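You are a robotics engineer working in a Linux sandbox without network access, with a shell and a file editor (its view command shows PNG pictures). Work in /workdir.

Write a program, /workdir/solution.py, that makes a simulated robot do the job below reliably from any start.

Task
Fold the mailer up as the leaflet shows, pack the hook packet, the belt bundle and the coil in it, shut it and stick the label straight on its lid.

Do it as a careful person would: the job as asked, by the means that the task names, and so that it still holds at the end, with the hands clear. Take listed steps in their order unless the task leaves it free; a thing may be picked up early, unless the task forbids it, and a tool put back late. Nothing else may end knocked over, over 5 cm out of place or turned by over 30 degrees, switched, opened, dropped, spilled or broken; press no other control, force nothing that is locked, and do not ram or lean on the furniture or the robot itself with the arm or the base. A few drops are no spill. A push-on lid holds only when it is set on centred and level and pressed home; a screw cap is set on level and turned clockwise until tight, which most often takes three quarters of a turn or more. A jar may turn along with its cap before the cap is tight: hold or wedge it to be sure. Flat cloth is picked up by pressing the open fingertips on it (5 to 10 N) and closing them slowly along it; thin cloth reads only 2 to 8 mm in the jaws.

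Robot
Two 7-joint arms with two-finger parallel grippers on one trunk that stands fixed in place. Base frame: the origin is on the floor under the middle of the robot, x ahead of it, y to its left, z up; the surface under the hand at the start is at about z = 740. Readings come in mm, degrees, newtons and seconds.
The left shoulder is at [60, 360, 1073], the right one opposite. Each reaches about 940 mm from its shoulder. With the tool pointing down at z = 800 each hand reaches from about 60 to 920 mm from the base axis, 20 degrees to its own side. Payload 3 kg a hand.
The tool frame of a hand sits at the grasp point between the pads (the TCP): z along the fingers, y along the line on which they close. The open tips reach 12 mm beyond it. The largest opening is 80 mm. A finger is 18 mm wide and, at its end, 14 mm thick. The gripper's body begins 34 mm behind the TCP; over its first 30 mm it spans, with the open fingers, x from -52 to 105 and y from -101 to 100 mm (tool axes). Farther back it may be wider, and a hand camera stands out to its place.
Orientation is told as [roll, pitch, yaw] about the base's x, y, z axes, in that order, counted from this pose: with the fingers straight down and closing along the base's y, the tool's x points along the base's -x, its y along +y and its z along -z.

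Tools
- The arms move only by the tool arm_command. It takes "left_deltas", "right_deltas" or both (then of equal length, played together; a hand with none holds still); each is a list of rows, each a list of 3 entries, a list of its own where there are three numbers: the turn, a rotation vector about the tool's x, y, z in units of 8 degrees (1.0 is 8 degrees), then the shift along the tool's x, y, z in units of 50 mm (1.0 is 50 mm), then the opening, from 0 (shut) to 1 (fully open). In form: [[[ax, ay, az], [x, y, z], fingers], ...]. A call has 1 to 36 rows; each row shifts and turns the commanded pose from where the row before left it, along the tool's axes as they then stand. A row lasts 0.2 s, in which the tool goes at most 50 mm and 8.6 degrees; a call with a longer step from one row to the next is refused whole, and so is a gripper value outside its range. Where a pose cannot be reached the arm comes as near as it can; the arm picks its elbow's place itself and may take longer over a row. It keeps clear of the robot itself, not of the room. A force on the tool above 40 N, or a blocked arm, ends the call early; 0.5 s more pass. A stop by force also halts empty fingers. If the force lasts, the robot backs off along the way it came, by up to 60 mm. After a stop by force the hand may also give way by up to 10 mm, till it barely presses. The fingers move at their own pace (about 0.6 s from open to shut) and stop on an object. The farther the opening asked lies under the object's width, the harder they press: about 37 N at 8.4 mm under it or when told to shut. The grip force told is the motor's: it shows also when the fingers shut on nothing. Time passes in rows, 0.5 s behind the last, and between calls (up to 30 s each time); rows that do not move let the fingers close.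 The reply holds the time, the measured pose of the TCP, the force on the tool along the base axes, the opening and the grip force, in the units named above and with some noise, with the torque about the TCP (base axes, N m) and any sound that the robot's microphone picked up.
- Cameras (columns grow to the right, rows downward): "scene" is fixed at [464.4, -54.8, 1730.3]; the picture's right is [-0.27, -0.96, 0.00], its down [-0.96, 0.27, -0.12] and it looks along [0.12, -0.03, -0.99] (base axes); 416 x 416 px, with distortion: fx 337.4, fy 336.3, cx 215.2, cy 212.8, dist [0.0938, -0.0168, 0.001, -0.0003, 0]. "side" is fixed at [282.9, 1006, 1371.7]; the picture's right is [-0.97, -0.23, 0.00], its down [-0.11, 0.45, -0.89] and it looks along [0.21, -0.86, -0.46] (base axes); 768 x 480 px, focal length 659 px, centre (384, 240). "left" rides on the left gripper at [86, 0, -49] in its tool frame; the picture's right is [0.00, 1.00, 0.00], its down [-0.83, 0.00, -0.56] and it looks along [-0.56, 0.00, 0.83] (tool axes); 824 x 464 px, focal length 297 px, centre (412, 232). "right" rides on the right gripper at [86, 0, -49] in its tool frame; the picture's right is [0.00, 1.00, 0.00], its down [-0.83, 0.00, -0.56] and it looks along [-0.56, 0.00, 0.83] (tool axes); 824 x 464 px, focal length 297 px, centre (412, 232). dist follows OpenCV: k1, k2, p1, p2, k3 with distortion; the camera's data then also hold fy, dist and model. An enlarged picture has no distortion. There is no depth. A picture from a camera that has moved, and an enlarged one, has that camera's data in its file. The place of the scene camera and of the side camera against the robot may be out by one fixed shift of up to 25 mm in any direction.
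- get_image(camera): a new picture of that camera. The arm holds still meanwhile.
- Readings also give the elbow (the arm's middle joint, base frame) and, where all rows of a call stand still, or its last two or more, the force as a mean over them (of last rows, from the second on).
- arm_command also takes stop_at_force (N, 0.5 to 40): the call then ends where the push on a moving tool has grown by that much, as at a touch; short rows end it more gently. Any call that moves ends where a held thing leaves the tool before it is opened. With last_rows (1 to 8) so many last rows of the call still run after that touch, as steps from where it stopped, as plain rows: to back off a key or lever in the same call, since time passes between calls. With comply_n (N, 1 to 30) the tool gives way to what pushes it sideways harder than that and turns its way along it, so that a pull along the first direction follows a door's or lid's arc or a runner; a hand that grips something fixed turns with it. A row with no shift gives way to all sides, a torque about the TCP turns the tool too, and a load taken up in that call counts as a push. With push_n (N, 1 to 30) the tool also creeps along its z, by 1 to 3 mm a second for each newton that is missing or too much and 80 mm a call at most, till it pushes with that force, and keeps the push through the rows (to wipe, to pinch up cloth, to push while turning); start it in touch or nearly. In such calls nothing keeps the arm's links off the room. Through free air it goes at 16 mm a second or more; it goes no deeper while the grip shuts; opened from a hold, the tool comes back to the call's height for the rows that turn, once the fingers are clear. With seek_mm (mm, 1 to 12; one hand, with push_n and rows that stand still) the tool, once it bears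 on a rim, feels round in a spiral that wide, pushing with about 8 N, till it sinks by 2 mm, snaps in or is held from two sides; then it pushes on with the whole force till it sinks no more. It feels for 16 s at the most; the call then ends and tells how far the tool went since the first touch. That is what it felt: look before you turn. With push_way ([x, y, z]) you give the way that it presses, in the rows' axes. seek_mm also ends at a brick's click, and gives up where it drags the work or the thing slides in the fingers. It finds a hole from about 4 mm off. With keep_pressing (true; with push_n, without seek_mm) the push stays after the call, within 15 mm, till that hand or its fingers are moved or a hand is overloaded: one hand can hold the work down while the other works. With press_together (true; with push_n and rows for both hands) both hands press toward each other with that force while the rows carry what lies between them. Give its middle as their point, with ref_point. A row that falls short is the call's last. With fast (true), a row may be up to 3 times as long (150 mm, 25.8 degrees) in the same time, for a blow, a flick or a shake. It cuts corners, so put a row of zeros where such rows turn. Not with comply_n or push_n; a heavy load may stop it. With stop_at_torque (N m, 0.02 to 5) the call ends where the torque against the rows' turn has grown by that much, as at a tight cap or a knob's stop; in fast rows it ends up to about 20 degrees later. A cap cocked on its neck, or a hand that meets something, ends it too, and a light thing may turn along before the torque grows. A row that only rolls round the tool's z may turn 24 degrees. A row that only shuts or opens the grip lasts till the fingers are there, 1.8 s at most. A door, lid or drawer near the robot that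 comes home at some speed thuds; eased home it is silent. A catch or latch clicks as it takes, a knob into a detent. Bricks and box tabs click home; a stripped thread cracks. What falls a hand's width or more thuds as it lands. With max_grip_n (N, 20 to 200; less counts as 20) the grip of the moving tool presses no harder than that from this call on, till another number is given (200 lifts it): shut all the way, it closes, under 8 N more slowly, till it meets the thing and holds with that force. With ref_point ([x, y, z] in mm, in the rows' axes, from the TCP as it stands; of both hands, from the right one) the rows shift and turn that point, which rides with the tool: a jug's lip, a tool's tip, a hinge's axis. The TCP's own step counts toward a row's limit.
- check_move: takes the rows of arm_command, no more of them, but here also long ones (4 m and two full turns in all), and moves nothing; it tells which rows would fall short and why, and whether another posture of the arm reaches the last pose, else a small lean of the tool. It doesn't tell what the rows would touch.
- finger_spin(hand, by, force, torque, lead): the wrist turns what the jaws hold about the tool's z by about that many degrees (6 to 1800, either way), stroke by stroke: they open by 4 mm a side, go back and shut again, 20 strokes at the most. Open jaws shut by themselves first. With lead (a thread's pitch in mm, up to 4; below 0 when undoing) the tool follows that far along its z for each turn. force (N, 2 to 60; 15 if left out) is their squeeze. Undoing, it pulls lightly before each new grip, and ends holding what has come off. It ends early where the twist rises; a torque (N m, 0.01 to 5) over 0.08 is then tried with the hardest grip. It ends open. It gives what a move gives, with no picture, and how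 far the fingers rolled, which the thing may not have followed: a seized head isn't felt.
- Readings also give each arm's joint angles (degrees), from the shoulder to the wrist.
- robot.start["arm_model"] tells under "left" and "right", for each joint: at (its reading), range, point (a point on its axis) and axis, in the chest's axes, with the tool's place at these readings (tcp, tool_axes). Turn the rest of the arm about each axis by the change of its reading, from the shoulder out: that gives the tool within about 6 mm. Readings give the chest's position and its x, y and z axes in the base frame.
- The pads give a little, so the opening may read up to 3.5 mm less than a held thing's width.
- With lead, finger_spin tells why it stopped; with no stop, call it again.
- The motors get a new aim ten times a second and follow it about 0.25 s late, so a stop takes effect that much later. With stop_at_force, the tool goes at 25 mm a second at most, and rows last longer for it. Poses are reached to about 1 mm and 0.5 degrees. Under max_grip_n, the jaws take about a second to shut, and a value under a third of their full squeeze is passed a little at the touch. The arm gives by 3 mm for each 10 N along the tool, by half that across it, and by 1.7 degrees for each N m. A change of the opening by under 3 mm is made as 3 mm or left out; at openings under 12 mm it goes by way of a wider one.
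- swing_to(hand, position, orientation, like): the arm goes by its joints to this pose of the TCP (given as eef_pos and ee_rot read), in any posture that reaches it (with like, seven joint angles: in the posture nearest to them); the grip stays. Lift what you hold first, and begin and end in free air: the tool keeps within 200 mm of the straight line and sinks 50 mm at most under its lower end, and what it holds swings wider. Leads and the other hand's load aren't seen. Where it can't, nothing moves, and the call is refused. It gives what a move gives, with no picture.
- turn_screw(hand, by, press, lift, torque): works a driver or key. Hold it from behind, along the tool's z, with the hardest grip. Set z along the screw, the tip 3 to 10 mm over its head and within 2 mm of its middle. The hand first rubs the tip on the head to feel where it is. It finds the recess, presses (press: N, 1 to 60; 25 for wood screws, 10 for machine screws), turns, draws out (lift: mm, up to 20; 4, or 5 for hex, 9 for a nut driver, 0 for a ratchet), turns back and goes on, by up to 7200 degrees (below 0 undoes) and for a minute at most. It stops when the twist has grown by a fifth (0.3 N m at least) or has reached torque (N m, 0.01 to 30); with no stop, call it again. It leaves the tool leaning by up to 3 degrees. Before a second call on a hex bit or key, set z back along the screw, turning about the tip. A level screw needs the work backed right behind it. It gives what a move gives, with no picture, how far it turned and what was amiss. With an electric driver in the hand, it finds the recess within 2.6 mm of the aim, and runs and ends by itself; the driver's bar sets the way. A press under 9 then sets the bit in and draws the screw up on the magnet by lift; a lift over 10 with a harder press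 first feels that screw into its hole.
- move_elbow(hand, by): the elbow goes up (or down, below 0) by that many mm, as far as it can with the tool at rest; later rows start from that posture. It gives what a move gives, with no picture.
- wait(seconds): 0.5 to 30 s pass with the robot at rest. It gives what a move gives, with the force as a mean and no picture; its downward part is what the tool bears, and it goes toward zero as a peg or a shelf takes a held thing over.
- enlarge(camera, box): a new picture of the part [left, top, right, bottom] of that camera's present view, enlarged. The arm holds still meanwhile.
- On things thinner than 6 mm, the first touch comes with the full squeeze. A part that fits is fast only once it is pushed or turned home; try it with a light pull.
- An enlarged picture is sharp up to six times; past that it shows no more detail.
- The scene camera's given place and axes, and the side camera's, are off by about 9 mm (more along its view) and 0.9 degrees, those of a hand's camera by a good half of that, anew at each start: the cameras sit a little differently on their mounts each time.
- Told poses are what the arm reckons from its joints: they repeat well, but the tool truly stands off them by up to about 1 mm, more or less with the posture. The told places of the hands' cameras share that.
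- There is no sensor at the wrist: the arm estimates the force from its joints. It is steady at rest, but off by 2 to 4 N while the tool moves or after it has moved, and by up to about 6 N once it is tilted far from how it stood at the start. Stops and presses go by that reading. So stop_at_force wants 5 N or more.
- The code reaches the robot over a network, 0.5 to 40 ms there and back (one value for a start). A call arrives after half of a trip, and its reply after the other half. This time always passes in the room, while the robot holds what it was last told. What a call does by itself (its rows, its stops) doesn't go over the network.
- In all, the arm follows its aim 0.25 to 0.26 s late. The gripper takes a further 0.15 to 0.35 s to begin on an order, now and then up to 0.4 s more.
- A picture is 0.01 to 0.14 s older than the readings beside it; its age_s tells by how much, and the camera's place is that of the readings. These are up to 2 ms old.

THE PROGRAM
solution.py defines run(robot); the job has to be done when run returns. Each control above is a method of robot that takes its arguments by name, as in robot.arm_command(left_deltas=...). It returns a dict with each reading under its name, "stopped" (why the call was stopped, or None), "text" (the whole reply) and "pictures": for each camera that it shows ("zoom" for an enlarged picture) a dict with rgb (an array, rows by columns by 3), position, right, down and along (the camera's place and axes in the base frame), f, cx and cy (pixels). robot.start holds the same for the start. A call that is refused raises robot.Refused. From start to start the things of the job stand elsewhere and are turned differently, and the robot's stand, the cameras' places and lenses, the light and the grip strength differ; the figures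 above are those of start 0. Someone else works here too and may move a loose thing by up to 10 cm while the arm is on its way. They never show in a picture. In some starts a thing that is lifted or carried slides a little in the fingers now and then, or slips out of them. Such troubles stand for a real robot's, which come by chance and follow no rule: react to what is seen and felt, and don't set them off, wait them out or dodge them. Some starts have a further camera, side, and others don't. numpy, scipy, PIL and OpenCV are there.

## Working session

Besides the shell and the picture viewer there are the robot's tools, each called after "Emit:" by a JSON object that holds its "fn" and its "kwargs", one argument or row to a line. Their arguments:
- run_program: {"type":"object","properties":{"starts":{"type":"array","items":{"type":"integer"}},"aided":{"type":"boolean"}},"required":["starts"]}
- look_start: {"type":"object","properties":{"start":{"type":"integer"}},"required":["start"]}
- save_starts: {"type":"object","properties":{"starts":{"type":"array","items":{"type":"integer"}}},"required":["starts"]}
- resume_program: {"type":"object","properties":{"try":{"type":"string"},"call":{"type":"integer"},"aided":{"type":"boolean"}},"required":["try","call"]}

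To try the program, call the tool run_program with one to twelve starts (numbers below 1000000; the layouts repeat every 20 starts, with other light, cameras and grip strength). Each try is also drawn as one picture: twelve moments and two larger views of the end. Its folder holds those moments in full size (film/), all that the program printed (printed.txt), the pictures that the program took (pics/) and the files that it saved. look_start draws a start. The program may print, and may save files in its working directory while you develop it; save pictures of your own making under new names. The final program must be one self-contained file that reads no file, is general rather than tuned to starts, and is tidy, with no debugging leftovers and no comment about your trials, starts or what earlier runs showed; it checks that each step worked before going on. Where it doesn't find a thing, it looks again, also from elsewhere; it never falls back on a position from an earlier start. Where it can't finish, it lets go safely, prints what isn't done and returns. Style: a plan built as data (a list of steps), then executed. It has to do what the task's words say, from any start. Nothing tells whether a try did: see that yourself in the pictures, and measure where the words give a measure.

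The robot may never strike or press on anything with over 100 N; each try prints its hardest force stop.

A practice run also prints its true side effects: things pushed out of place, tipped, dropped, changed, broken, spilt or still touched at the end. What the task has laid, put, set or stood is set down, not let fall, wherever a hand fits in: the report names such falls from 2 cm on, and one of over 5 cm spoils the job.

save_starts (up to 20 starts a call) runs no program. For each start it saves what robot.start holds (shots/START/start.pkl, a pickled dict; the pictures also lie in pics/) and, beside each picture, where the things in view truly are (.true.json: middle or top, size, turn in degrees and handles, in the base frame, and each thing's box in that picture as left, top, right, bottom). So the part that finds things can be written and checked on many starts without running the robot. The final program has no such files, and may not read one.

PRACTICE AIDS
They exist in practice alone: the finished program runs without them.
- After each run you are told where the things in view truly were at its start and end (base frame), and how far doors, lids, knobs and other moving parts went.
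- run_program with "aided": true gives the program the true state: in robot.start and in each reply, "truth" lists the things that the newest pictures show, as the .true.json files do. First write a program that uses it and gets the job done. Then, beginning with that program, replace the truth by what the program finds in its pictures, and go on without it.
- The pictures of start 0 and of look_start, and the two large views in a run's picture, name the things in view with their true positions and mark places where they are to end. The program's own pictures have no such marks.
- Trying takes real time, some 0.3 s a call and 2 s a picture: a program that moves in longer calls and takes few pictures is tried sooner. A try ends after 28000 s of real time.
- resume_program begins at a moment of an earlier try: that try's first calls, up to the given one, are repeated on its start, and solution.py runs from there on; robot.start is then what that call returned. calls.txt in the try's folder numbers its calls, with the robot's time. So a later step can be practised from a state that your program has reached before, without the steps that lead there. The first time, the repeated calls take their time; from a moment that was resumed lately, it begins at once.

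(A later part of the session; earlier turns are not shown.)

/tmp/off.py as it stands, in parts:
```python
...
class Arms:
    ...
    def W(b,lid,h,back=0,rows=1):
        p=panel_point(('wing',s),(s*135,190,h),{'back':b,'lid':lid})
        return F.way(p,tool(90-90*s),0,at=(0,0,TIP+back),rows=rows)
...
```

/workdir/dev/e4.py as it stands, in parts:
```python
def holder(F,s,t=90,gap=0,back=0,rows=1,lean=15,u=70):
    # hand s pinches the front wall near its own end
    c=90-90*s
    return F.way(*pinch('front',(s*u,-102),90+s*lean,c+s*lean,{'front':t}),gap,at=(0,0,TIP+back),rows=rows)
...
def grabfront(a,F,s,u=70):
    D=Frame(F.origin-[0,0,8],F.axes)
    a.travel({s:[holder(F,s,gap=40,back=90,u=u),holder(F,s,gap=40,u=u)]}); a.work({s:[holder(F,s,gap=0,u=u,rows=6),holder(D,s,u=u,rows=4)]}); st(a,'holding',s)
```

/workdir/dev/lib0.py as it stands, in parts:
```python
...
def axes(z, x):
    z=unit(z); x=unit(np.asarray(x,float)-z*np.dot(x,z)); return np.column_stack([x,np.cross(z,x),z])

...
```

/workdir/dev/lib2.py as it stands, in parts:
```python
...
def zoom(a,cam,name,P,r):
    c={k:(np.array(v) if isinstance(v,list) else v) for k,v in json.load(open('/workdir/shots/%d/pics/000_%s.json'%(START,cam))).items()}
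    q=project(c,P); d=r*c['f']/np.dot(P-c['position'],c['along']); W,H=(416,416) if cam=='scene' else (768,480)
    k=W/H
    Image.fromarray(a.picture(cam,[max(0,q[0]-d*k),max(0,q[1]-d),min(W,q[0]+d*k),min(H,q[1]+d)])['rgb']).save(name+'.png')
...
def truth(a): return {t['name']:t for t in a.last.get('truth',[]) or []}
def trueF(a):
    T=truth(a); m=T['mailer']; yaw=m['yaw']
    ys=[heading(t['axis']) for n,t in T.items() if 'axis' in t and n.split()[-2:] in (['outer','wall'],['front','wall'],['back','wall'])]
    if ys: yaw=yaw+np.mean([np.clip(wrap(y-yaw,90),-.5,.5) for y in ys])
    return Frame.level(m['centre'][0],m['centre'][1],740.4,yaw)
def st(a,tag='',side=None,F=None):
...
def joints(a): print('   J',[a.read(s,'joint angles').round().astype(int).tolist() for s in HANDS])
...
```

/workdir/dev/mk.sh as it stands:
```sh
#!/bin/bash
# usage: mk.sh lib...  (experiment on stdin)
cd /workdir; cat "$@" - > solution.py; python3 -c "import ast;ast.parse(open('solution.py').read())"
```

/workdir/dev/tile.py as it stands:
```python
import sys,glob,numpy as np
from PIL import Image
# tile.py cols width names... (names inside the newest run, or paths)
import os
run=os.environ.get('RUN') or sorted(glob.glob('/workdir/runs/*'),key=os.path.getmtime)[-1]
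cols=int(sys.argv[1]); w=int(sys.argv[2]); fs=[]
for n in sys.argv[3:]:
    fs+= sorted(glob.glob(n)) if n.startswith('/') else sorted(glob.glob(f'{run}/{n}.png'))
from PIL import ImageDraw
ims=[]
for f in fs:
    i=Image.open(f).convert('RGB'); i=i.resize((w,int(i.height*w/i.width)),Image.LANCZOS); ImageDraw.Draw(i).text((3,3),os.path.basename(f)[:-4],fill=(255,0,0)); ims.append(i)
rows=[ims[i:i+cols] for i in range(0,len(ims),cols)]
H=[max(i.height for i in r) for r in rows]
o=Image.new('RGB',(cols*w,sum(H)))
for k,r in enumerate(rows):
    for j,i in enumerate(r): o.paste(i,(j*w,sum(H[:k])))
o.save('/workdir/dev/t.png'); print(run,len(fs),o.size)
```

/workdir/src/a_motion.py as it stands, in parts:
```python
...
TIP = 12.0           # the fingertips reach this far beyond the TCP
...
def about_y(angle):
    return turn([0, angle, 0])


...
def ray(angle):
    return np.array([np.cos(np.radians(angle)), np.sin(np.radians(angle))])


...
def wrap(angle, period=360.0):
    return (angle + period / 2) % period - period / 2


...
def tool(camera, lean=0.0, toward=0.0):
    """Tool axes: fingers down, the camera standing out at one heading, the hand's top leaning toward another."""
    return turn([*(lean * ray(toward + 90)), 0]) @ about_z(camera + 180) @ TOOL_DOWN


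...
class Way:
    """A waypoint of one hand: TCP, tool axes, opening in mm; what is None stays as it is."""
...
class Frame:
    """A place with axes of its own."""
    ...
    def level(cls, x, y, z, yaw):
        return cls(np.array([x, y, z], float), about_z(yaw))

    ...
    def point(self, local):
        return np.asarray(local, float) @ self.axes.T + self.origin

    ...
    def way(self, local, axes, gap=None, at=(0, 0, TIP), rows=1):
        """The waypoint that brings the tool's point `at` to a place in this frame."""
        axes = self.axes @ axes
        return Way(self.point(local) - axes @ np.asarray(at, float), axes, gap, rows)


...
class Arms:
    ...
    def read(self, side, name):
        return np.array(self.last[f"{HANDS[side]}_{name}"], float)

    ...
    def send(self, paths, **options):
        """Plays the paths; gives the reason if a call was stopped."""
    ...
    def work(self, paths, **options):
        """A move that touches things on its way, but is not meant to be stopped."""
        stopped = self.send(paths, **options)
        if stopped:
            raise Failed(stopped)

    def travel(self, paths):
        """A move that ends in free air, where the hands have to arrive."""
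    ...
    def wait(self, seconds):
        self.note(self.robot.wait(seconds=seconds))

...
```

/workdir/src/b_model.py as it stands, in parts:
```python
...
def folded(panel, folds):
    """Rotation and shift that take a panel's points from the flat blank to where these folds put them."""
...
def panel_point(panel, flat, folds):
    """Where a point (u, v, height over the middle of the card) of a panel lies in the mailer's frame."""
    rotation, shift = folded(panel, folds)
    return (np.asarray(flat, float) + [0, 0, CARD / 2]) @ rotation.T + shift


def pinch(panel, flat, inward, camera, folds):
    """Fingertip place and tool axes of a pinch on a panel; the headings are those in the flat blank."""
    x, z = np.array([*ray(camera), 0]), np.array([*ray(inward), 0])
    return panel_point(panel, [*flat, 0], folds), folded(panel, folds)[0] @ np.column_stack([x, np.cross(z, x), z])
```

```bash
cd /workdir; tail -8 runs/060_start0/calls.txt; head -12 runs/060_start0/printed.txt | cut -c1-150; python3 dev/tile.py 3 480 a b ho be co
```

```text
148 324.6 s arm_command
149 326.0 s arm_command
150 330.9 s arm_command
151 330.9 s enlarge
152 331.1 s enlarge
153 331.4 s enlarge
154 331.8 s enlarge
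155 332.1 s enlarge
241.8 free > [472, 6, 741] -90.0  llw=4 rbe=90 rfe=90 riw=89 row=90 rwt=91
249.2 holding F[-5, -1, 19] w2.8 > [472, 6, 741] -90.0  bw=88 fw=90 llw=4 lid=-28 rbe=90 rfe=90 riw=89 row=90 rwt=91
   J [[13, -9, 5, 156, 1, 32, 17], [28, 19, 14, 145, 45, 10, -94]]
252.2 in F[0, 1, 0] w0.0 > [472, 6, 742] -90.0  fw=91 rbe=90 rfe=90 riw=89 row=90 rwt=91
254.3 ear100 F[-1, 2, 2] w0.0 > [473, 5, 742] -90.0  fw=91 lbe=-16 lfe=111 rbe=90 rfe=90 riw=89 row=90 rwt=91
256.1 ear158 F[1, 1, 1] w0.0 > [472, 6, 742] -89.0  fw=91 lbe=-16 lfe=161 rbe=90 rfe=90 riw=89 row=90 rwt=90
264.5 rest F[0, 0, 0] w0.0 > [472, 7, 742] -89.0  fw=91 lbe=-16 lfe=94 rfe=90 riw=89 row=90 rwt=90
   J [[-29, 42, 43, 130, 66, 25, 32], [28, 19, 14, 145, 45, 9, -94]]
273.0 hooked F[0, 1, 1] w30.1 > [472, 6, 742] -90.0  fw=90 lbe=74 lfe=94 rfe=90 riw=89 row=90 rwt=90
275.7 let go > [472, 6, 742] -90.0  fw=90 lbe=37 llw=3 rbe=90 rfe=90 riw=89 row=90 rwt=90
281.4 in F[-1, 1, -2] w0.0 > [472, 6, 742] -90.0  fw=90 lbe=37 llw=3 rbe=90 rfe=90 riw=89 row=90 rwt=90
284.5 ear100 F[-2, 2, 0] w0.0 > [473, 6, 741] -90.0  fw=90 lbe=106 lfe=94 llw=3 rfe=90 riw=89 row=90 rwt=90
/workdir/runs/060_start0 5 (1440, 780)
```

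View /workdir/dev/t.png

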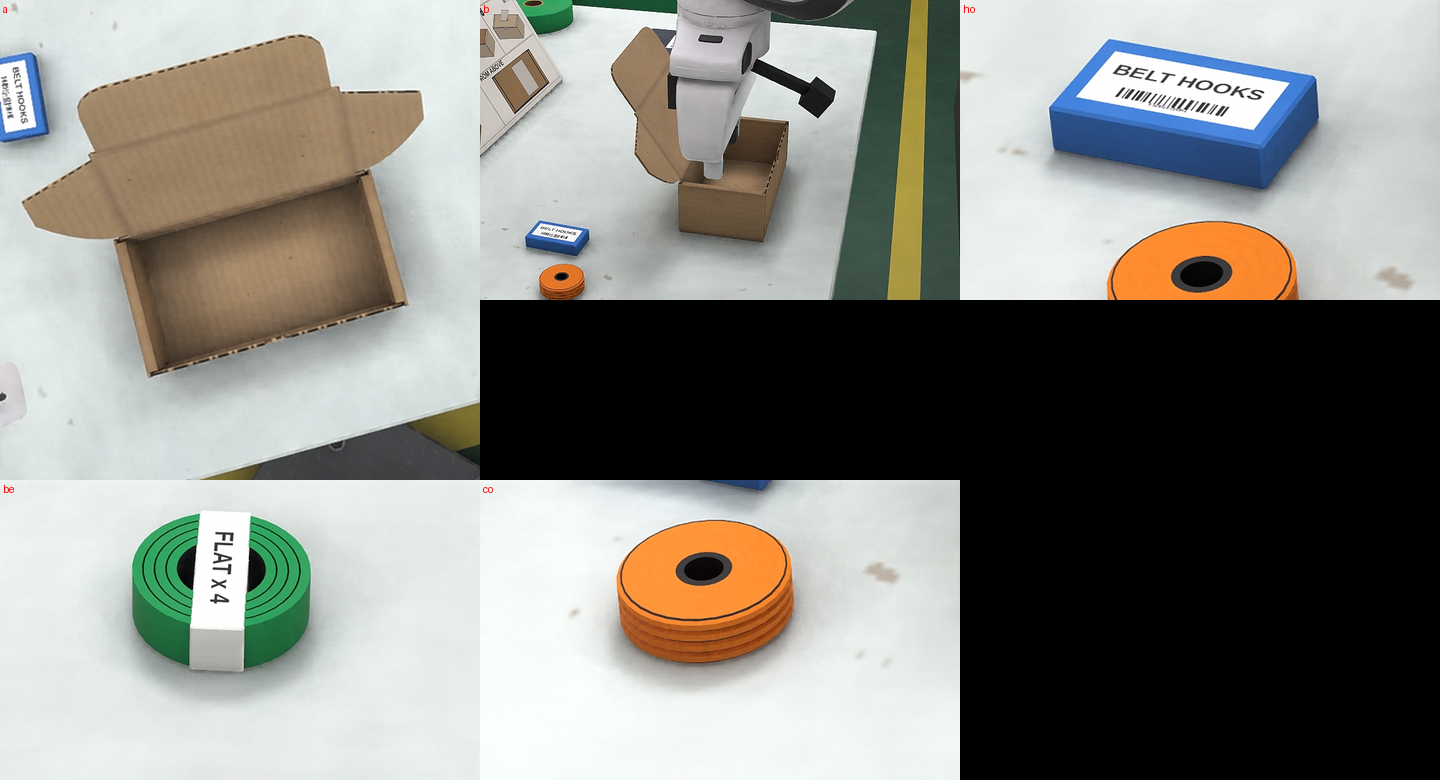

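```bash
cd /workdir; cat > dev/e5.py <<'E'
def pack(a,F,name,u):
    t=truth(a)[name] if name in truth(a) else ITEMS[name]
    w=min(t['size'][:2]); T=Frame.level(*t['centre'][:2],740.4,F.yaw)
    if u==0: T=Frame.level(*t['centre'][:2],740.4,F.yaw+wrap(t['yaw']-90-F.yaw,180))
    h=4 if u else 7
    a.travel({L:[T.way((0,0,130),tool(-90),w+20),T.way((0,0,h),tool(-90))]})
    a.work({L:[Way(gap=0,rows=5)]}); st(a,name,L)
    s=np.sign(u); A=about_y(-s*15)@tool(-90); z=17 if u else 28
    a.travel({L:[T.way((0,0,115),tool(-90)),F.way((u*.6,2,115),A),F.way((u*.8,2,70),A),F.way((u,2,z),A)]}); st(a,'in',L,F)
    a.work({L:[Way(gap=w+6,rows=4)]}); print(truth(a).get(name))
    if u:
        a.work({L:[F.way((u+s*3,2,z+1),A,w-8,rows=4),F.way((u-s*2,2,z+4),A,w+4,rows=3)]}); print(truth(a).get(name))
    a.travel({L:[F.way((u*.8,2,70),A),F.way((u*.6,2,130),A)]}); st(a,'out',L); print(truth(a).get(name))
def panel(F,name,folds):
    r,t=folded(name,folds); return Frame(F.point(t),F.axes@r)
def wingway(G,s,u,n,gap,rows=2,v=186):
    # n: outer face of the front finger over the lid's middle
    x,z=np.array([*ray(-90+s*20),0]),np.array([*ray(-90-s*70),0]); ax=np.column_stack([x,np.cross(z,x),z])
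    return G.way((s*u,v,1.5+n-14-gap/2),ax,gap,rows=rows)
def wing(a,F,s,lid=-28):
    G=panel(F,'lid',{'back':88,'lid':lid}); W=lambda *q,**k: wingway(G,s,*q,**k)
    a.travel({s:[F.way((s*260,60,200),tool(90-90*s),0),W(210,-15,0),W(137,-18,0)]}); st(a,'behind',s); joints(a)
    for q in [(135,20,0),(128,48,0),(112,60,0),(100,58,50),(80,54,46),(66,50,40),(62,40,27)]:
        r=a.send({s:[W(*q,rows=4)]}); st(a,(q,(r or '')[:20]),s)
    a.wait(5); a.work({s:[W(62,55,50,rows=4)]}); a.travel({s:[W(100,70,70),W(190,70,70),F.way((s*260,30,200),tool(90-90*s),0)]}); st(a,'off',s)
E
dev/mk.sh src/a_motion.py src/b_model.py dev/lib2.py dev/e3.py dev/e4.py dev/e5.py <<'E'
def exp(a):
    global ITEMS
    ITEMS=truth(a); F=Frame.level(472,5,740.4,-90)
    pack(a,F,'belt bundle',46.5); pack(a,F,'coil',-46.5); pack(a,F,'hook packet',0)
    a.travel({L:[F.way((-250,-30,200),tool(-90),0)]}); zoom(a,'scene','a',F.point((0,30,40)),150)
    F=trueF(a); grabfront(a,F,R); wing(a,F,L)
    zoom(a,'side','b',F.point((0,30,80)),200)
E
```

```text
(no output)
```

Emit:
{"fn": "resume_program", "kwargs": {
  "try": "runs/060_start0",
  "call": 151,
  "aided": true
}}

```text
start 0: the program ran to its end; ended at 371 s after 19 calls; force stops 0; side effects: sample box left dust is still touched; sample box left roll is still touched; picture: runs/061_start0/film.png
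truly, at the start (base frame, mm): mailer middle [458.0, -29.0, 741.0], turned -102.0 degrees; hook packet middle [670.0, 162.0, 748.0], turned -180.0 degrees; mailer inside top [462.0, -30.0, 743.0], turned -102.0 degrees; belt bundle middle [433.0, 276.0, 748.0], turned 98.0 degrees; coil middle [629.0, 254.0, 748.0], turned -105.0 degrees; label middle [618.0, -351.0, 815.0], turned -90.0 degrees; mailer left inner wall middle [501.0, 179.0, 741.0], turned to 0.0 degrees (shut 90.0, open 0.0); mailer right back ear middle [518.0, -168.0, 741.0], turned to 0.0 degrees (shut 90.0, open 0.0); mailer right wall top middle [422.0, -202.0, 741.0], turned to 0.0 degrees (shut 90.0, open 0.0); mailer right outer wall middle [430.0, -164.0, 741.0], turned to -0.0 degrees (shut 90.0, open 0.0); mailer left wall top middle [494.0, 143.0, 741.0], turned to 0.0 degrees (shut 90.0, open 0.0); mailer right inner wall middle [414.0, -238.0, 741.0], turned to 0.0 degrees (shut 90.0, open 0.0); mailer right lid wing middle [605.0, -180.0, 741.0], turned to 0.0 degrees (shut 90.0, open 0.0); mailer left outer wall middle [486.0, 106.0, 741.0], turned to -0.0 degrees (shut 90.0, open 0.0); mailer right front ear middle [347.0, -133.0, 741.0], turned to -0.0 degrees (shut 90.0, open 0.0); mailer left front ear middle [398.0, 110.0, 741.0], turned to -0.0 degrees (shut 90.0, open 0.0)
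truly, at the end (base frame, mm): mailer middle [572.0, 39.0, 795.0], turned -95.0 degrees; hook packet middle [670.0, 170.0, 748.0], turned 177.0 degrees; mailer inside top [574.0, 39.0, 791.0], turned -95.0 degrees; belt bundle middle [583.0, -16.0, 770.0], turned 86.0 degrees; coil middle [592.0, 98.0, 769.0], turned -96.0 degrees; label middle [618.0, -351.0, 815.0], turned -90.0 degrees; mailer left lid wing middle [710.0, 143.0, 755.0], turned to 23.9 degrees (shut 90.0, open 0.0); mailer left wall top middle [649.0, 132.0, 804.0], turned to 89.1 degrees (shut 90.0, open 0.0); mailer left back ear middle [619.0, 135.0, 767.0], turned to 90.1 degrees (shut 90.0, open 0.0); mailer left outer wall middle [616.0, 139.0, 799.0], turned to 90.4 degrees (shut 90.0, open 0.0); mailer left inner wall middle [615.0, 131.0, 799.0], turned to 90.3 degrees (shut 90.0, open 0.0); mailer left front ear middle [610.0, 136.0, 829.0], turned to 90.1 degrees (shut 90.0, open 0.0); mailer lid middle [700.0, 28.0, 745.0], turned to -4.5 degrees (shut 90.0, open 0.0); mailer back wall middle [614.0, 35.0, 744.0], turned to 86.2 degrees (shut 90.0, open 0.0); mailer front wall middle [599.0, 37.0, 853.0], turned to 90.2 degrees (shut 90.0, open 0.0); mailer tuck flap middle [783.0, 21.0, 744.0], turned to 1.3 degrees (shut 90.0, open 0.0)
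truly, parts that move: mailer left inner wall turns from 90 (shut) to 0 (open) degrees: 0 at the start, 0 to 108.7 on the way, 90.3 at the end; mailer right back ear turns from 90 (shut) to 0 (open) degrees: 0 at the start, 0 to 89.5 on the way, 89.5 at the end; mailer right wall top turns from 90 (shut) to 0 (open) degrees: 0 at the start, 0 to 90.6 on the way, 89.8 at the end; mailer right outer wall turns from 90 (shut) to 0 (open) degrees: -0 at the start, -0 to 89.6 on the way, 89.6 at the end; mailer left wall top turns from 90 (shut) to 0 (open) degrees: 0 at the start, 0 to 99.3 on the way, 89.1 at the end; mailer right inner wall turns from 90 (shut) to 0 (open) degrees: 0 at the start, 0 to 89.6 on the way, 89.6 at the end; mailer right lid wing turns from 90 (shut) to 0 (open) degrees: 0 at the start, 0 to 1.3 on the way, 1.1 at the end; mailer left outer wall turns from 90 (shut) to 0 (open) degrees: -0 at the start, -0 to 90.4 on the way, 90.4 at the end
335.2 belt bundle F[0, 0, 1] w50.4 > [472, 5, 741] -90.0  lbe=90 lfe=90 liw=90 llw=3 low=90 lwt=89 rfe=90 row=90 rwt=90
340.9 in F[0, 2, 5] w50.4 tip[45.2, 2.5, 17.8] err[-1.2, 0.4, 0.8] > [472, 4, 742] -90.0  bw=89 fw=90 liw=90 lid=-33 rbe=90 rfe=90 riw=90 row=90 rwt=90
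{'name': 'belt bundle', 'centre': [475.0, -42.0, 751.0], 'size': [54.0, 54.0, 17.0], 'yaw': 100.0, 'tilt': 0, 'foot_top_z': [743.0, 760.0]}
{'name': 'belt bundle', 'centre': [476.0, -47.0, 751.0], 'size': [54.0, 54.0, 17.0], 'yaw': 101.0, 'tilt': 0, 'foot_top_z': [743.0, 760.0]}
349.2 out F[0, 0, -1] w58.4 > [473, 3, 741] -89.0  bw=90 fw=90 lid=-33 rbe=90 rfe=90 riw=90 row=90 rwt=90
{'name': 'belt bundle', 'centre': [476.0, -47.0, 751.0], 'size': [54.0, 54.0, 17.0], 'yaw': 101.0, 'tilt': 0, 'foot_top_z': [743.0, 760.0]}
354.9 coil F[0, 1, 1] w48.3 > [492, 19, 741] -99.0  lbe=90 lfe=90 liw=90 llw=4 low=90 lwt=89 rfe=90 row=90 rwt=90
359.4 in F[0, 0, 0] w48.3 tip[-45.4, 2.9, 17.4] err[1.1, 0.9, 0.4] > [478, -6, 741] -101.0  bw=90 fw=90 lbe=90 lfe=90 liw=90 llw=5 low=90 lwt=89 lid=-32 riw=90
{'name': 'coil', 'centre': [474.0, 55.0, 751.0], 'size': [52.0, 52.0, 16.0], 'yaw': -105.0, 'tilt': 0, 'foot_top_z': [743.0, 759.0]}
{'name': 'coil', 'centre': [474.0, 58.0, 751.0], 'size': [52.0, 52.0, 16.0], 'yaw': -105.0, 'tilt': 0, 'foot_top_z': [743.0, 759.0]}
365.2 out F[1, 0, -1] w56.4 > [478, 1, 741] -102.0  bw=90 fw=90 lbe=90 lfe=90 liw=90 llw=5 low=90 lwt=89 lid=-32
{'name': 'coil', 'centre': [474.0, 58.0, 751.0], 'size': [52.0, 52.0, 16.0], 'yaw': -105.0, 'tilt': 0, 'foot_top_z': [743.0, 759.0]}
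FAILED a hand did not get where it was sent
```

```bash
cd /workdir; cat dev/coll.py
python3 - <<'E'
import re
s=open('dev/e5.py').read()
s=s.replace("""    h=4 if u else 7
    a.travel({L:[T.way((0,0,130),tool(-90),w+20),T.way((0,0,h),tool(-90))]})""","""    h=4 if u else 7; C=tool(-90 if u>0 else 180 if u else 90); via=F.way((-280,-10,130),tool(-90))
    a.travel({L:[via,T.way((-30,0,130),C,w+20),T.way((0,0,60),C),T.way((0,0,h),C)]})""")
s=s.replace("a.travel({L:[T.way((0,0,115),tool(-90)),F.way((u*.6,2,115),A)","a.travel({L:[T.way((0,0,60),C),T.way((-60,0,115),C),via,F.way((u*.6,0,115),A)")
open('dev/e5.py','w').write(s)
E
dev/mk.sh src/a_motion.py src/b_model.py dev/lib2.py dev/e3.py dev/e4.py dev/e5.py <<'E'
def exp(a):
    global ITEMS
    ITEMS=truth(a); F=Frame.level(472,5,740.4,-90)
    pack(a,F,'belt bundle',46.5); pack(a,F,'coil',-46.5); pack(a,F,'hook packet',0)
    a.travel({L:[F.way((-250,-30,200),tool(-90),0)]}); zoom(a,'scene','a',F.point((0,30,40)),150)
    F=trueF(a); grabfront(a,F,R); wing(a,F,L,-32)
    zoom(a,'side','b',F.point((0,30,80)),200)
E
```

```text
# offline clearance check: exec after a_motion+b_model
def _box(x0,x1,y0,y1,z0,z1,d=3.):
    g=np.stack(np.meshgrid(*[np.linspace(a,b,max(2,int(abs(b-a)/d)+1)) for a,b in((x0,x1),(y0,y1),(z0,z1))],indexing='ij'),-1)
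    m=np.zeros(g.shape[:3],bool); m[[0,-1]]=m[:,[0,-1]]=m[:,:,[0,-1]]=True
    return g[m]
_fin=np.vstack([_box(-9,9,0,14,-6,12,1.5)]+[_box(-9.5,9.5,0,np.interp(-z,[6,24],[14,26]),z,z,1.5) for z in np.arange(-34,-6,1.5)])
_th=np.radians(np.arange(0,360,5))
_fix={'body':_box(-31,31,-101,101,-100,-34),'block':_box(-50,-24,-18,18,-100,-45),'cam':_box(70,105,-14,14,-75,-36),
 'wrist':np.vstack([np.c_[48*np.cos(_th),48*np.sin(_th),0*_th+z] for z in np.arange(-260,-100,4)])}
def hand(w,gap):
    P=dict(_fix); P['f+']=_fin+[0,gap/2,0]; P['f-']=(_fin+[0,gap/2,0])*[1,-1,1]
    return {k:p@w.axes.T+w.point for k,p in P.items()}
def pdist(panel,folds,P):
    Rm,sh=folded(panel,folds); q=(P-sh)@Rm; o=np.array(PANELS[panel][3],float); e=np.roll(o,-1,0)-o
    keep=np.all((q[:,:2]>o.min(0)-25)&(q[:,:2]<o.max(0)+25),1)&(abs(q[:,2])<25); q=q[keep]
    if not len(q): return 25
    d=q[:,None,:2]-o; t=np.clip((d*e).sum(-1)/(e*e).sum(-1),0,1); dd=norm(d-t[...,None]*e).min(1)
    cr=((o[:,1]>q[:,None,1])!=(np.roll(o,-1,0)[:,1]>q[:,None,1]))&(d[...,0]<d[...,1]*e[:,0]/np.where(e[:,1]==0,1e-9,e[:,1]))
    ins=cr.sum(1)%2==1; h=np.maximum(abs(q[:,2]-1.5)-1.5,0)
    return np.where(ins,np.where(h==0,-np.minimum(dd,30),h),np.hypot(dd,h)).min()
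def clear(w,gap,folds,F=None,lim=8,other=None):
    out=[]; H=hand(w,gap)
    for k,P in H.items():
        if P[:,2].min()-(F.origin[2] if F and F.origin[2]>100 else 0)<lim: out.append('%s/table %.0f'%(k,P[:,2].min()))
        Q=F.local(P) if F else P
        for p in PANELS:
            d=pdist(p,folds,Q)
            if d<lim: out.append('%s/%s %.0f'%(k,p if isinstance(p,str) else p[0].replace(' ','')+'LR'[p[1]>0],d))
    if other:
        from scipy.spatial import cKDTree
        out.append('hands %.0f'%cKDTree(np.vstack(list(hand(*other).values()))).query(np.vstack(list(H.values()))[::3])[0].min())
    return ', '.join(out)
O=Frame.level(0,0,0,0); L,R=-1,1
```

Emit:
{"fn": "resume_program", "kwargs": {
  "try": "runs/060_start0",
  "call": 151,
  "aided": true
}}

```text
start 0: the program ran to its end; ended at 445 s after 46 calls; force stops 0; side effects: sample box front is still touched; picture: runs/062_start0/film.png
truly, at the start (base frame, mm): mailer middle [458.0, -29.0, 741.0], turned -102.0 degrees; hook packet middle [670.0, 162.0, 748.0], turned -180.0 degrees; mailer inside top [462.0, -30.0, 743.0], turned -102.0 degrees; belt bundle middle [433.0, 276.0, 748.0], turned 98.0 degrees; coil middle [629.0, 254.0, 748.0], turned -105.0 degrees; label middle [618.0, -351.0, 815.0], turned -90.0 degrees; mailer left inner wall middle [501.0, 179.0, 741.0], turned to 0.0 degrees (shut 90.0, open 0.0); mailer right back ear middle [518.0, -168.0, 741.0], turned to 0.0 degrees (shut 90.0, open 0.0); mailer right wall top middle [422.0, -202.0, 741.0], turned to 0.0 degrees (shut 90.0, open 0.0); mailer right outer wall middle [430.0, -164.0, 741.0], turned to -0.0 degrees (shut 90.0, open 0.0); mailer left wall top middle [494.0, 143.0, 741.0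], turned to 0.0 degrees (shut 90.0, open 0.0); mailer right inner wall middle [414.0, -238.0, 741.0], turned to 0.0 degrees (shut 90.0, open 0.0); mailer right lid wing middle [605.0, -180.0, 741.0], turned to 0.0 degrees (shut 90.0, open 0.0); mailer left outer wall middle [486.0, 106.0, 741.0], turned to -0.0 degrees (shut 90.0, open 0.0); mailer right front ear middle [347.0, -133.0, 741.0], turned to -0.0 degrees (shut 90.0, open 0.0); mailer left front ear middle [398.0, 110.0, 741.0], turned to -0.0 degrees (shut 90.0, open 0.0)
truly, at the end (base frame, mm): mailer middle [475.0, 5.0, 742.0], turned -89.0 degrees; hook packet middle [474.0, 6.0, 751.0], turned 1.0 degrees; mailer inside top [479.0, 5.0, 743.0], turned -89.0 degrees; belt bundle middle [476.0, -48.0, 751.0], turned 101.0 degrees; coil middle [475.0, 60.0, 751.0], turned -15.0 degrees; label middle [618.0, -351.0, 815.0], turned -90.0 degrees; mailer right wall top middle [476.0, -95.0, 811.0], turned to 89.7 degrees (shut 90.0, open 0.0); mailer right inner wall middle [476.0, -91.0, 777.0], turned to 89.7 degrees (shut 90.0, open 0.0); mailer right outer wall middle [476.0, -99.0, 776.0], turned to 89.6 degrees (shut 90.0, open 0.0); mailer front wall middle [421.0, 4.0, 776.0], turned to 90.2 degrees (shut 90.0, open 0.0); mailer right back ear middle [506.0, -95.0, 775.0], turned to 89.5 degrees (shut 90.0, open 0.0); mailer back wall middle [529.0, 6.0, 776.0], turned to 89.9 degrees (shut 90.0, open 0.0); mailer right lid wing middle [558.0, -112.0, 854.0], turned to 1.1 degrees (shut 90.0, open 0.0); mailer lid middle [558.0, 6.0, 854.0], turned to -33.3 degrees (shut 90.0, open 0.0); mailer left front ear middle [443.0, 105.0, 775.0], turned to 89.5 degrees (shut 90.0, open 0.0); mailer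 left inner wall middle [473.0, 101.0, 777.0], turned to 90.3 degrees (shut 90.0, open 0.0)
truly, parts that move: mailer left inner wall turns from 90 (shut) to 0 (open) degrees: 0 at the start, 0 to 90.3 on the way, 90.3 at the end; mailer right back ear turns from 90 (shut) to 0 (open) degrees: 0 at the start, 0 to 89.5 on the way, 89.5 at the end; mailer right wall top turns from 90 (shut) to 0 (open) degrees: 0 at the start, 0 to 89.9 on the way, 89.7 at the end; mailer right outer wall turns from 90 (shut) to 0 (open) degrees: -0 at the start, -0 to 89.6 on the way, 89.6 at the end; mailer left wall top turns from 90 (shut) to 0 (open) degrees: 0 at the start, 0 to 89.1 on the way, 89.1 at the end; mailer right inner wall turns from 90 (shut) to 0 (open) degrees: 0 at the start, 0 to 89.7 on the way, 89.7 at the end; mailer right lid wing turns from 90 (shut) to 0 (open) degrees: 0 at the start, 0 to 1.1 on the way, 1.1 at the end; mailer left outer wall turns from 90 (shut) to 0 (open) degrees: -0 at the start, -0 to 89.6 on the way, 89.6 at the end
coil', 'centre': [475.0, 53.0, 751.0], 'size': [52.0, 52.0, 16.0], 'yaw': -15.0, 'tilt': 0, 'foot_top_z': [743.0, 759.0]}
{'name': 'coil', 'centre': [475.0, 59.0, 751.0], 'size': [52.0, 52.0, 16.0], 'yaw': -15.0, 'tilt': 0, 'foot_top_z': [743.0, 759.0]}
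376.2 out F[2, 0, -1] w56.6 > [474, 4, 741] -90.0  bw=89 fw=90 lbe=90 liw=90 llw=3 low=90 lwt=89 lid=-32 rwt=90
{'name': 'coil', 'centre': [475.0, 59.0, 751.0], 'size': [52.0, 52.0, 16.0], 'yaw': -15.0, 'tilt': 0, 'foot_top_z': [743.0, 759.0]}
390.0 hook packet F[0, 0, 0] w39.1 > [474, 4, 741] -90.0  bw=89 lbe=90 liw=90 llw=3 low=90 lwt=89 lid=-32 row=90 rwt=90
403.0 in F[0, 0, 0] w39.1 tip[-0.5, 2.4, 26.9] err[-0.5, 0.4, -1.1] > [474, 4, 741] -90.0  bw=89 fw=90 lbe=90 liw=90 low=90 lwt=89 rbe=90 riw=90 row=90 rwt=90
{'name': 'hook packet', 'centre': [474.0, 5.0, 751.0], 'size': [70.0, 40.0, 16.0], 'yaw': 0.0, 'tilt': 0, 'foot_top_z': [743.0, 759.0]}
406.6 out F[0, 0, 0] w46.0 > [474, 4, 741] -90.0  bw=89 fw=90 liw=90 llw=3 low=90 lwt=89 lid=-32 riw=90 rwt=90
{'name': 'hook packet', 'centre': [474.0, 5.0, 751.0], 'size': [70.0, 40.0, 16.0], 'yaw': 0.0, 'tilt': 0, 'foot_top_z': [743.0, 759.0]}
416.5 holding F[-6, 1, 21] w2.8 > [473, 5, 741] -89.0  bw=89 fw=90 lfe=90 liw=90 lid=-32 rbe=90 riw=90 row=90 rwt=90
424.4 behind F[1, 1, 1] w0.0 > [473, 5, 741] -89.0  bw=89 fw=91 lbe=90 llw=3 low=90 lwt=89 rbe=90 riw=90 row=90 rwt=90
   J [[6, 38, -4, 112, 76, 81, -114], [26, 19, 16, 145, 45, 9, -94]]
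425.7 ((135, 20, 0), '') F[1, 0, 2] w0.0 > [473, 5, 742] -89.0  bw=90 fw=91 lbe=90 llw=12 low=90 lwt=89 rbe=90 riw=90 row=90 rwt=90
427.0 ((128, 48, 0), '') F[1, 2, 1] w0.0 > [473, 5, 743] -89.0 1 bw=91 fw=91 lbe=90 llw=31 low=90 lwt=89 rbe=90 riw=90 row=90 rwt=90
428.4 ((112, 60, 0), '') F[1, 2, 0] w0.0 > [475, 5, 743] -90.0 1 fw=91 lbe=90 llw=64 low=90 lwt=89 lid=-19 rbe=90 riw=90 row=90 rwt=90
429.7 ((100, 58, 50), '') F[0, 3, 4] w50.1 > [474, 5, 741] -90.0  fw=90 lbe=90 llw=85 low=90 lwt=89 lid=-24 rbe=90 riw=90 row=90 rwt=90
431.0 ((80, 54, 46), '') F[-1, 3, 2] w46.0 > [475, 5, 742] -90.0  fw=90 lbe=90 llw=122 lwt=89 lid=-26 rbe=90 riw=90 row=90 rwt=90
432.3 ((66, 50, 40), '') F[0, 2, 2] w40.2 > [475, 4, 741] -90.0  fw=90 lbe=90 llw=132 lwt=89 lid=-33 rbe=90 riw=90 row=90 rwt=90
433.7 ((62, 40, 27), '') F[0, 2, 3] w27.4 > [475, 4, 741] -90.0  fw=90 lbe=90 llw=144 lwt=89 lid=-33 rbe=90 riw=90 row=90 rwt=90
445.4 off F[2, 1, 0] w0.0 > [475, 5, 741] -89.0  bw=90 fw=90 lfe=90 liw=90 lid=-33 rbe=90 riw=90 row=90 rwt=90
```

```bash
cd /workdir; tail -3 runs/062_start0/calls.txt
cat >> dev/e5.py <<'E'
def sidehold(F,s,gap=0,back=0,rows=1,down=0): return F.way((s*99.7,-27,54-down),tool(-90,32,-90),gap,at=(0,0,TIP+back),rows=rows)
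def grabside(a,F,s):
    a.travel({s:[sidehold(F,s,40,80),sidehold(F,s,40)]}); a.work({s:[sidehold(F,s,0,rows=6),sidehold(F,s,rows=4,down=7)]}); st(a,'holding',s)
def flap(a,F,s,lid=-33):
    A=lambda l,f,gap,back=0,rows=1: F.way(*pinch('flap',(s*52,270),-90,90-90*s,{'back':90,'lid':l,'flap':f}),gap,at=(0,0,TIP+back),rows=rows)
    a.travel({s:[F.way((s*120,100,290),tool(90-90*s),70),A(lid,0,70,60),A(lid,0,70)]}); a.work({s:[A(lid,0,0,rows=6)]}); st(a,'flap',s)
    for q in [(-42,35),(-45,70),(-45,100)]: a.work({s:[A(*q,0,rows=3)]}); st(a,q,s,F)
    joints(a); a.wait(3); a.work({s:[A(-38,58,0,rows=3),A(-38,58,30,rows=4)]}); a.travel({s:[A(-38,58,30,50)]}); st(a,'off',s)
def fork(F,s,l,f,gap,hand=None,off=0,rows=3,r=35,u=52):
    # inner corner of the front finger on the flap; hand: lean toward the robot
    p=panel_point('flap',(s*u,228+r,-1.5-off),{'back':90,'lid':l,'flap':f}); ax=tool(90-90*s,l-30 if hand is None else hand,-90)
    return F.way(p,ax,gap,at=(0,-np.sign(ax[1,1])*gap/2,TIP),rows=rows)
def heel(F,s,l,gap,hand,rows=3,r=35,u=52):
    # inner corner of the rear finger on the lid
    p=panel_point('lid',(s*u,228-r,-1.5),{'back':90,'lid':l}); ax=tool(90-90*s,hand,-90)
    return F.way(p,ax,gap,at=(0,np.sign(ax[1,1])*gap/2,TIP),rows=rows)
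def shut(a,F,s):
    K=lambda *q,**k: fork(F,s,*q,**k)
    a.travel({s:[F.way((s*52,130,290),tool(90-90*s,-20,-90),55),K(-38,55,55,-32,30,rows=1)]}); st(a,'behind',s)
    for q in [(-33,57),(-22,70),(-12,88),(-5,105),(-2,120)]: a.work({s:[K(*q,55,-32)]}); st(a,q,s)
    a.work({s:[K(-2,120,38,rows=4)]}); st(a,'caught',s)
    a.work({-s:[sidehold(F,-s,40,rows=4)]}); a.travel({-s:[sidehold(F,-s,40,60),F.way((-s*260,-40,200),tool(-90),40)]}); st(a,'free',s)
    zoom(a,'side','v',F.point((0,30,100)),130)
    for l in (15,30,42,52,60): a.work({s:[K(l,120,38)]}); st(a,l,s,F)
    zoom(a,'side','w',F.point((0,0,80)),130)
    a.work({s:[heel(F,s,61,78,15,rows=5)]}); st(a,'opened',s)
    for l in (70,80,88,92): a.work({s:[heel(F,s,l,78,max(0,80-l)*.7)]}); st(a,l,s,F)
    a.wait(8); a.travel({s:[F.way((s*52,-30,160),tool(90-90*s),78)]}); st(a,'shut',s); zoom(a,'side','x',F.point((0,0,50)),130)
E
dev/mk.sh src/a_motion.py src/b_model.py dev/lib2.py dev/e3.py dev/e4.py dev/e5.py <<'E'
def exp(a):
    F=Frame.level(474,5,740.4,-89.4); a.gap[R]=0
    a.work({R:[holder(F,R,gap=30,rows=4)]}); a.travel({R:[holder(F,R,gap=30,back=90),F.way((260,-30,200),tool(0),0)]}); st(a,'free'); F=trueF(a)
    a.travel({L:[F.way((-200,-80,200),tool(-90),40)]}); grabside(a,F,L); wing(a,F,R,-33); flap(a,F,R); shut(a,F,R)
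E
```

```text
195 440.9 s arm_command
196 445.4 s arm_command
197 445.5 s enlarge
```

Emit:
{"fn": "resume_program", "kwargs": {
  "try": "runs/062_start0",
  "call": 196,
  "aided": true
}}

```text
start 0: the program ran to its end; ended at 466 s after 8 calls; force stops 1, the hardest at 40 N; side effects: sample label is still touched; sample box left side is still touched; sample box left inner is still touched; sample label feed is still touched; picture: runs/063_start0/film.png
truly, at the start (base frame, mm): mailer middle [458.0, -29.0, 741.0], turned -102.0 degrees; hook packet middle [670.0, 162.0, 748.0], turned -180.0 degrees; mailer inside top [462.0, -30.0, 743.0], turned -102.0 degrees; belt bundle middle [433.0, 276.0, 748.0], turned 98.0 degrees; coil middle [629.0, 254.0, 748.0], turned -105.0 degrees; label middle [618.0, -351.0, 815.0], turned -90.0 degrees; mailer left inner wall middle [501.0, 179.0, 741.0], turned to 0.0 degrees (shut 90.0, open 0.0); mailer right back ear middle [518.0, -168.0, 741.0], turned to 0.0 degrees (shut 90.0, open 0.0); mailer right wall top middle [422.0, -202.0, 741.0], turned to 0.0 degrees (shut 90.0, open 0.0); mailer right outer wall middle [430.0, -164.0, 741.0], turned to -0.0 degrees (shut 90.0, open 0.0); mailer left wall top middle [494.0, 143.0, 741.0], turned to 0.0 degrees (shut 90.0, open 0.0); mailer right inner wall middle [414.0, -238.0, 741.0], turned to 0.0 degrees (shut 90.0, open 0.0); mailer right lid wing middle [605.0, -180.0, 741.0], turned to 0.0 degrees (shut 90.0, open 0.0); mailer left outer wall middle [486.0, 106.0, 741.0], turned to -0.0 degrees (shut 90.0, open 0.0); mailer right front ear middle [347.0, -133.0, 741.0], turned to -0.0 degrees (shut 90.0, open 0.0); mailer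 left front ear middle [398.0, 110.0, 741.0], turned to -0.0 degrees (shut 90.0, open 0.0)
truly, at the end (base frame, mm): mailer middle [475.0, 4.0, 742.0], turned -89.0 degrees; hook packet middle [474.0, 5.0, 751.0], turned 1.0 degrees; mailer inside top [479.0, 4.0, 743.0], turned -89.0 degrees; belt bundle middle [476.0, -49.0, 751.0], turned 102.0 degrees; coil middle [475.0, 58.0, 751.0], turned -14.0 degrees; mailer left wall top middle [473.0, 104.0, 810.0], turned to 92.1 degrees (shut 90.0, open 0.0); mailer left inner wall middle [473.0, 101.0, 776.0], turned to 88.3 degrees (shut 90.0, open 0.0); mailer left outer wall middle [473.0, 107.0, 776.0], turned to 89.8 degrees (shut 90.0, open 0.0); mailer front wall middle [421.0, 3.0, 776.0], turned to 90.0 degrees (shut 90.0, open 0.0); mailer right lid wing middle [559.0, -113.0, 854.0], turned to 1.1 degrees (shut 90.0, open 0.0); mailer left lid wing middle [535.0, 99.0, 868.0], turned to 83.7 degrees (shut 90.0, open 0.0); mailer back wall middle [529.0, 5.0, 776.0], turned to 89.9 degrees (shut 90.0, open 0.0); mailer lid middle [558.0, 5.0, 854.0], turned to -33.3 degrees (shut 90.0, open 0.0); label feeder middle [656.0, -352.0, 777.0], turned -90.0 degrees; mailer right back ear middle [506.0, -96.0, 775.0], turned to 89.5 degrees (shut 90.0, open 0.0); mailer right wall top middle [476.0, -96.0, 811.0], turned to 89.7 degrees (shut 90.0, open 0.0)
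truly, parts that move: mailer left inner wall turns from 90 (shut) to 0 (open) degrees: 0 at the start, 0 to 90.8 on the way, 88.3 at the end; mailer right back ear turns from 90 (shut) to 0 (open) degrees: 0 at the start, 0 to 89.5 on the way, 89.5 at the end; mailer right wall top turns from 90 (shut) to 0 (open) degrees: 0 at the start, 0 to 89.9 on the way, 89.7 at the end; mailer right outer wall turns from 90 (shut) to 0 (open) degrees: -0 at the start, -0 to 89.6 on the way, 89.6 at the end; mailer left wall top turns from 90 (shut) to 0 (open) degrees: 0 at the start, 0 to 92.1 on the way, 92.1 at the end; mailer right inner wall turns from 90 (shut) to 0 (open) degrees: 0 at the start, 0 to 89.7 on the way, 89.7 at the end; mailer right lid wing turns from 90 (shut) to 0 (open) degrees: 0 at the start, 0 to 1.1 on the way, 1.1 at the end; mailer left outer wall turns from 90 (shut) to 0 (open) degrees: -0 at the start, -0 to 89.8 on the way, 89.8 at the end
452.2 free > [474, 5, 741] -89.0  lbe=90 liw=90 llw=84 low=90 lwt=89 rbe=90 riw=90 row=90 rwt=90
461.6 holding F[-5, 3, 22] w9.2 > [474, 4, 741] -89.0  bw=90 fw=90 lbe=90 liw=91 llw=84 low=90 lwt=90 lid=-33 riw=90 rwt=90
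FAILED stopped in row 18 (right hand): the force on the tool passed its limit at 40 N (the readings are from after the stop); the commanded pose is now the measured one
```

View /workdir/runs/063_start0/film.png

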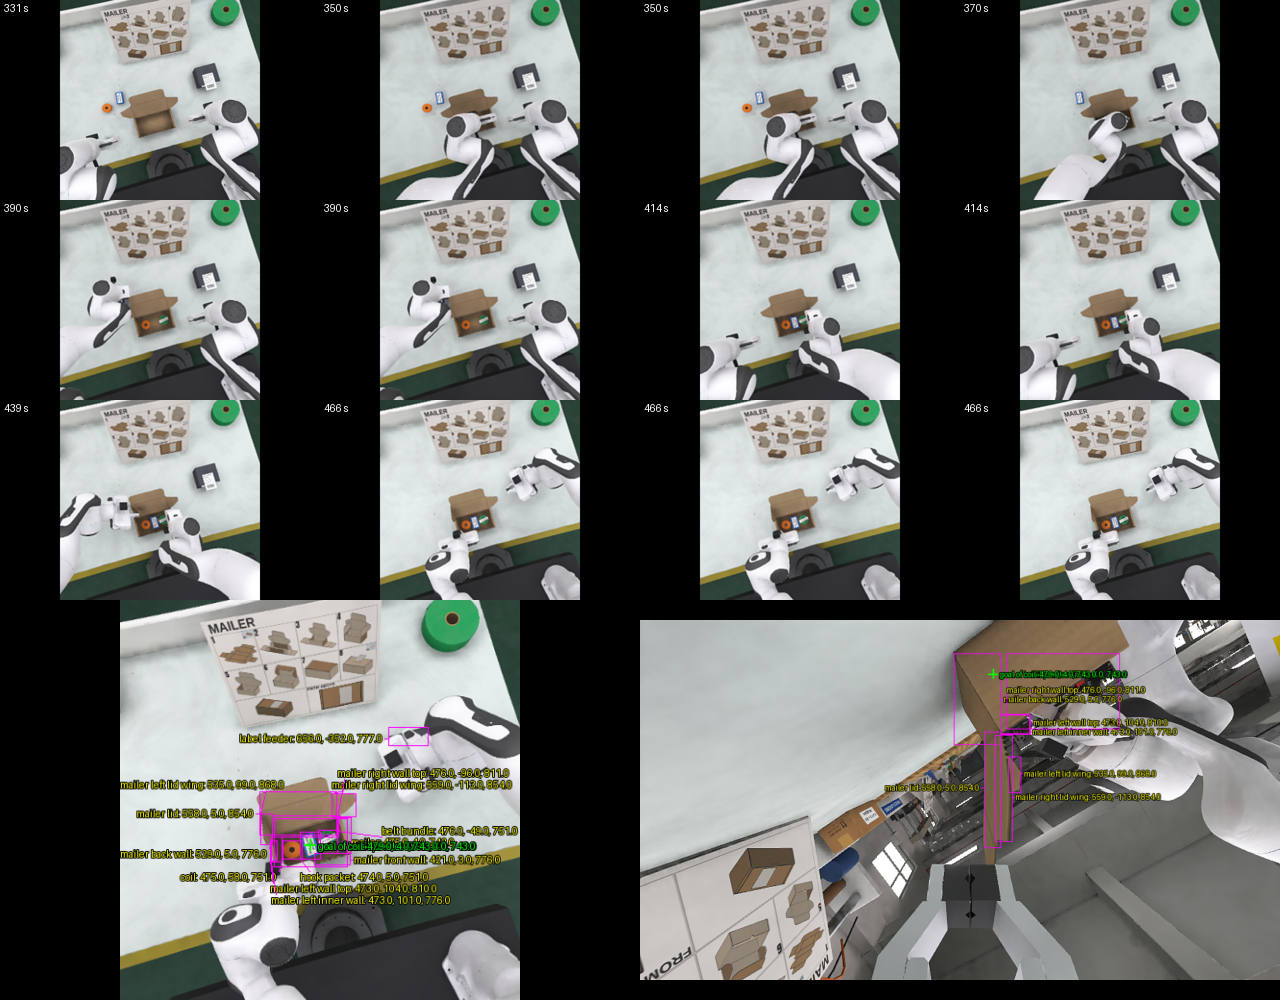

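```bash
cd /workdir; tail -3 runs/063_start0/calls.txt
python3 - <<'E'
s=open('dev/e5.py').read()
i=s.index('def wingway'); j=s.index('def sidehold')
s=s[:i]+'''def wingway(G,s,u,n,gap,al=70,rows=2,v=184):
    # n: outer face of the front finger over the lid's middle
    x,z=np.array([*ray(-90+s*(90-al)),0]),np.array([*ray(-90-s*al),0]); ax=np.column_stack([x,np.cross(z,x),z])
    return G.way((s*u,v,1.5+n-14-gap/2),ax,gap,rows=rows)
def wing(a,F,s,lid=-28):
    G=panel(F,'lid',{'back':90,'lid':lid}); W=lambda *q,**k: wingway(G,s,*q,**k)
    a.travel({s:[F.way((s*190,70,230),tool(90-90*s),0),W(150,-22,0,30,v=250),W(130,-22,0,35)]}); st(a,'behind',s); joints(a)
    for q in [(130,20,0,35),(124,48,0,40),(110,60,0,50),(100,58,50,60),(80,54,46),(66,50,40),(62,40,26)]:
        r=a.send({s:[W(*q,rows=4)]}); st(a,(q,(r or '')[:20]),s)
    a.wait(6); a.work({s:[W(62,55,50,rows=4)]}); a.travel({s:[W(105,70,70,60),W(135,70,70,35,v=240),F.way((s*190,50,260),tool(90-90*s),70)]}); st(a,'off',s)
'''+s[j:]
open('dev/e5.py','w').write(s)
E
dev/mk.sh src/a_motion.py src/b_model.py dev/lib2.py dev/e3.py dev/e4.py dev/e5.py <<'E'
def exp(a):
    F=Frame.level(474.3,4.5,740.4,-89.4); a.gap[L]=0; a.aim[L]=(a.aim[L][0]-[0,0,5],a.aim[L][1])
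    wing(a,F,R,-33); flap(a,F,R); shut(a,F,R)
E
```

```text
202 458.7 s arm_command
203 461.6 s arm_command
204 465.6 s arm_command
```

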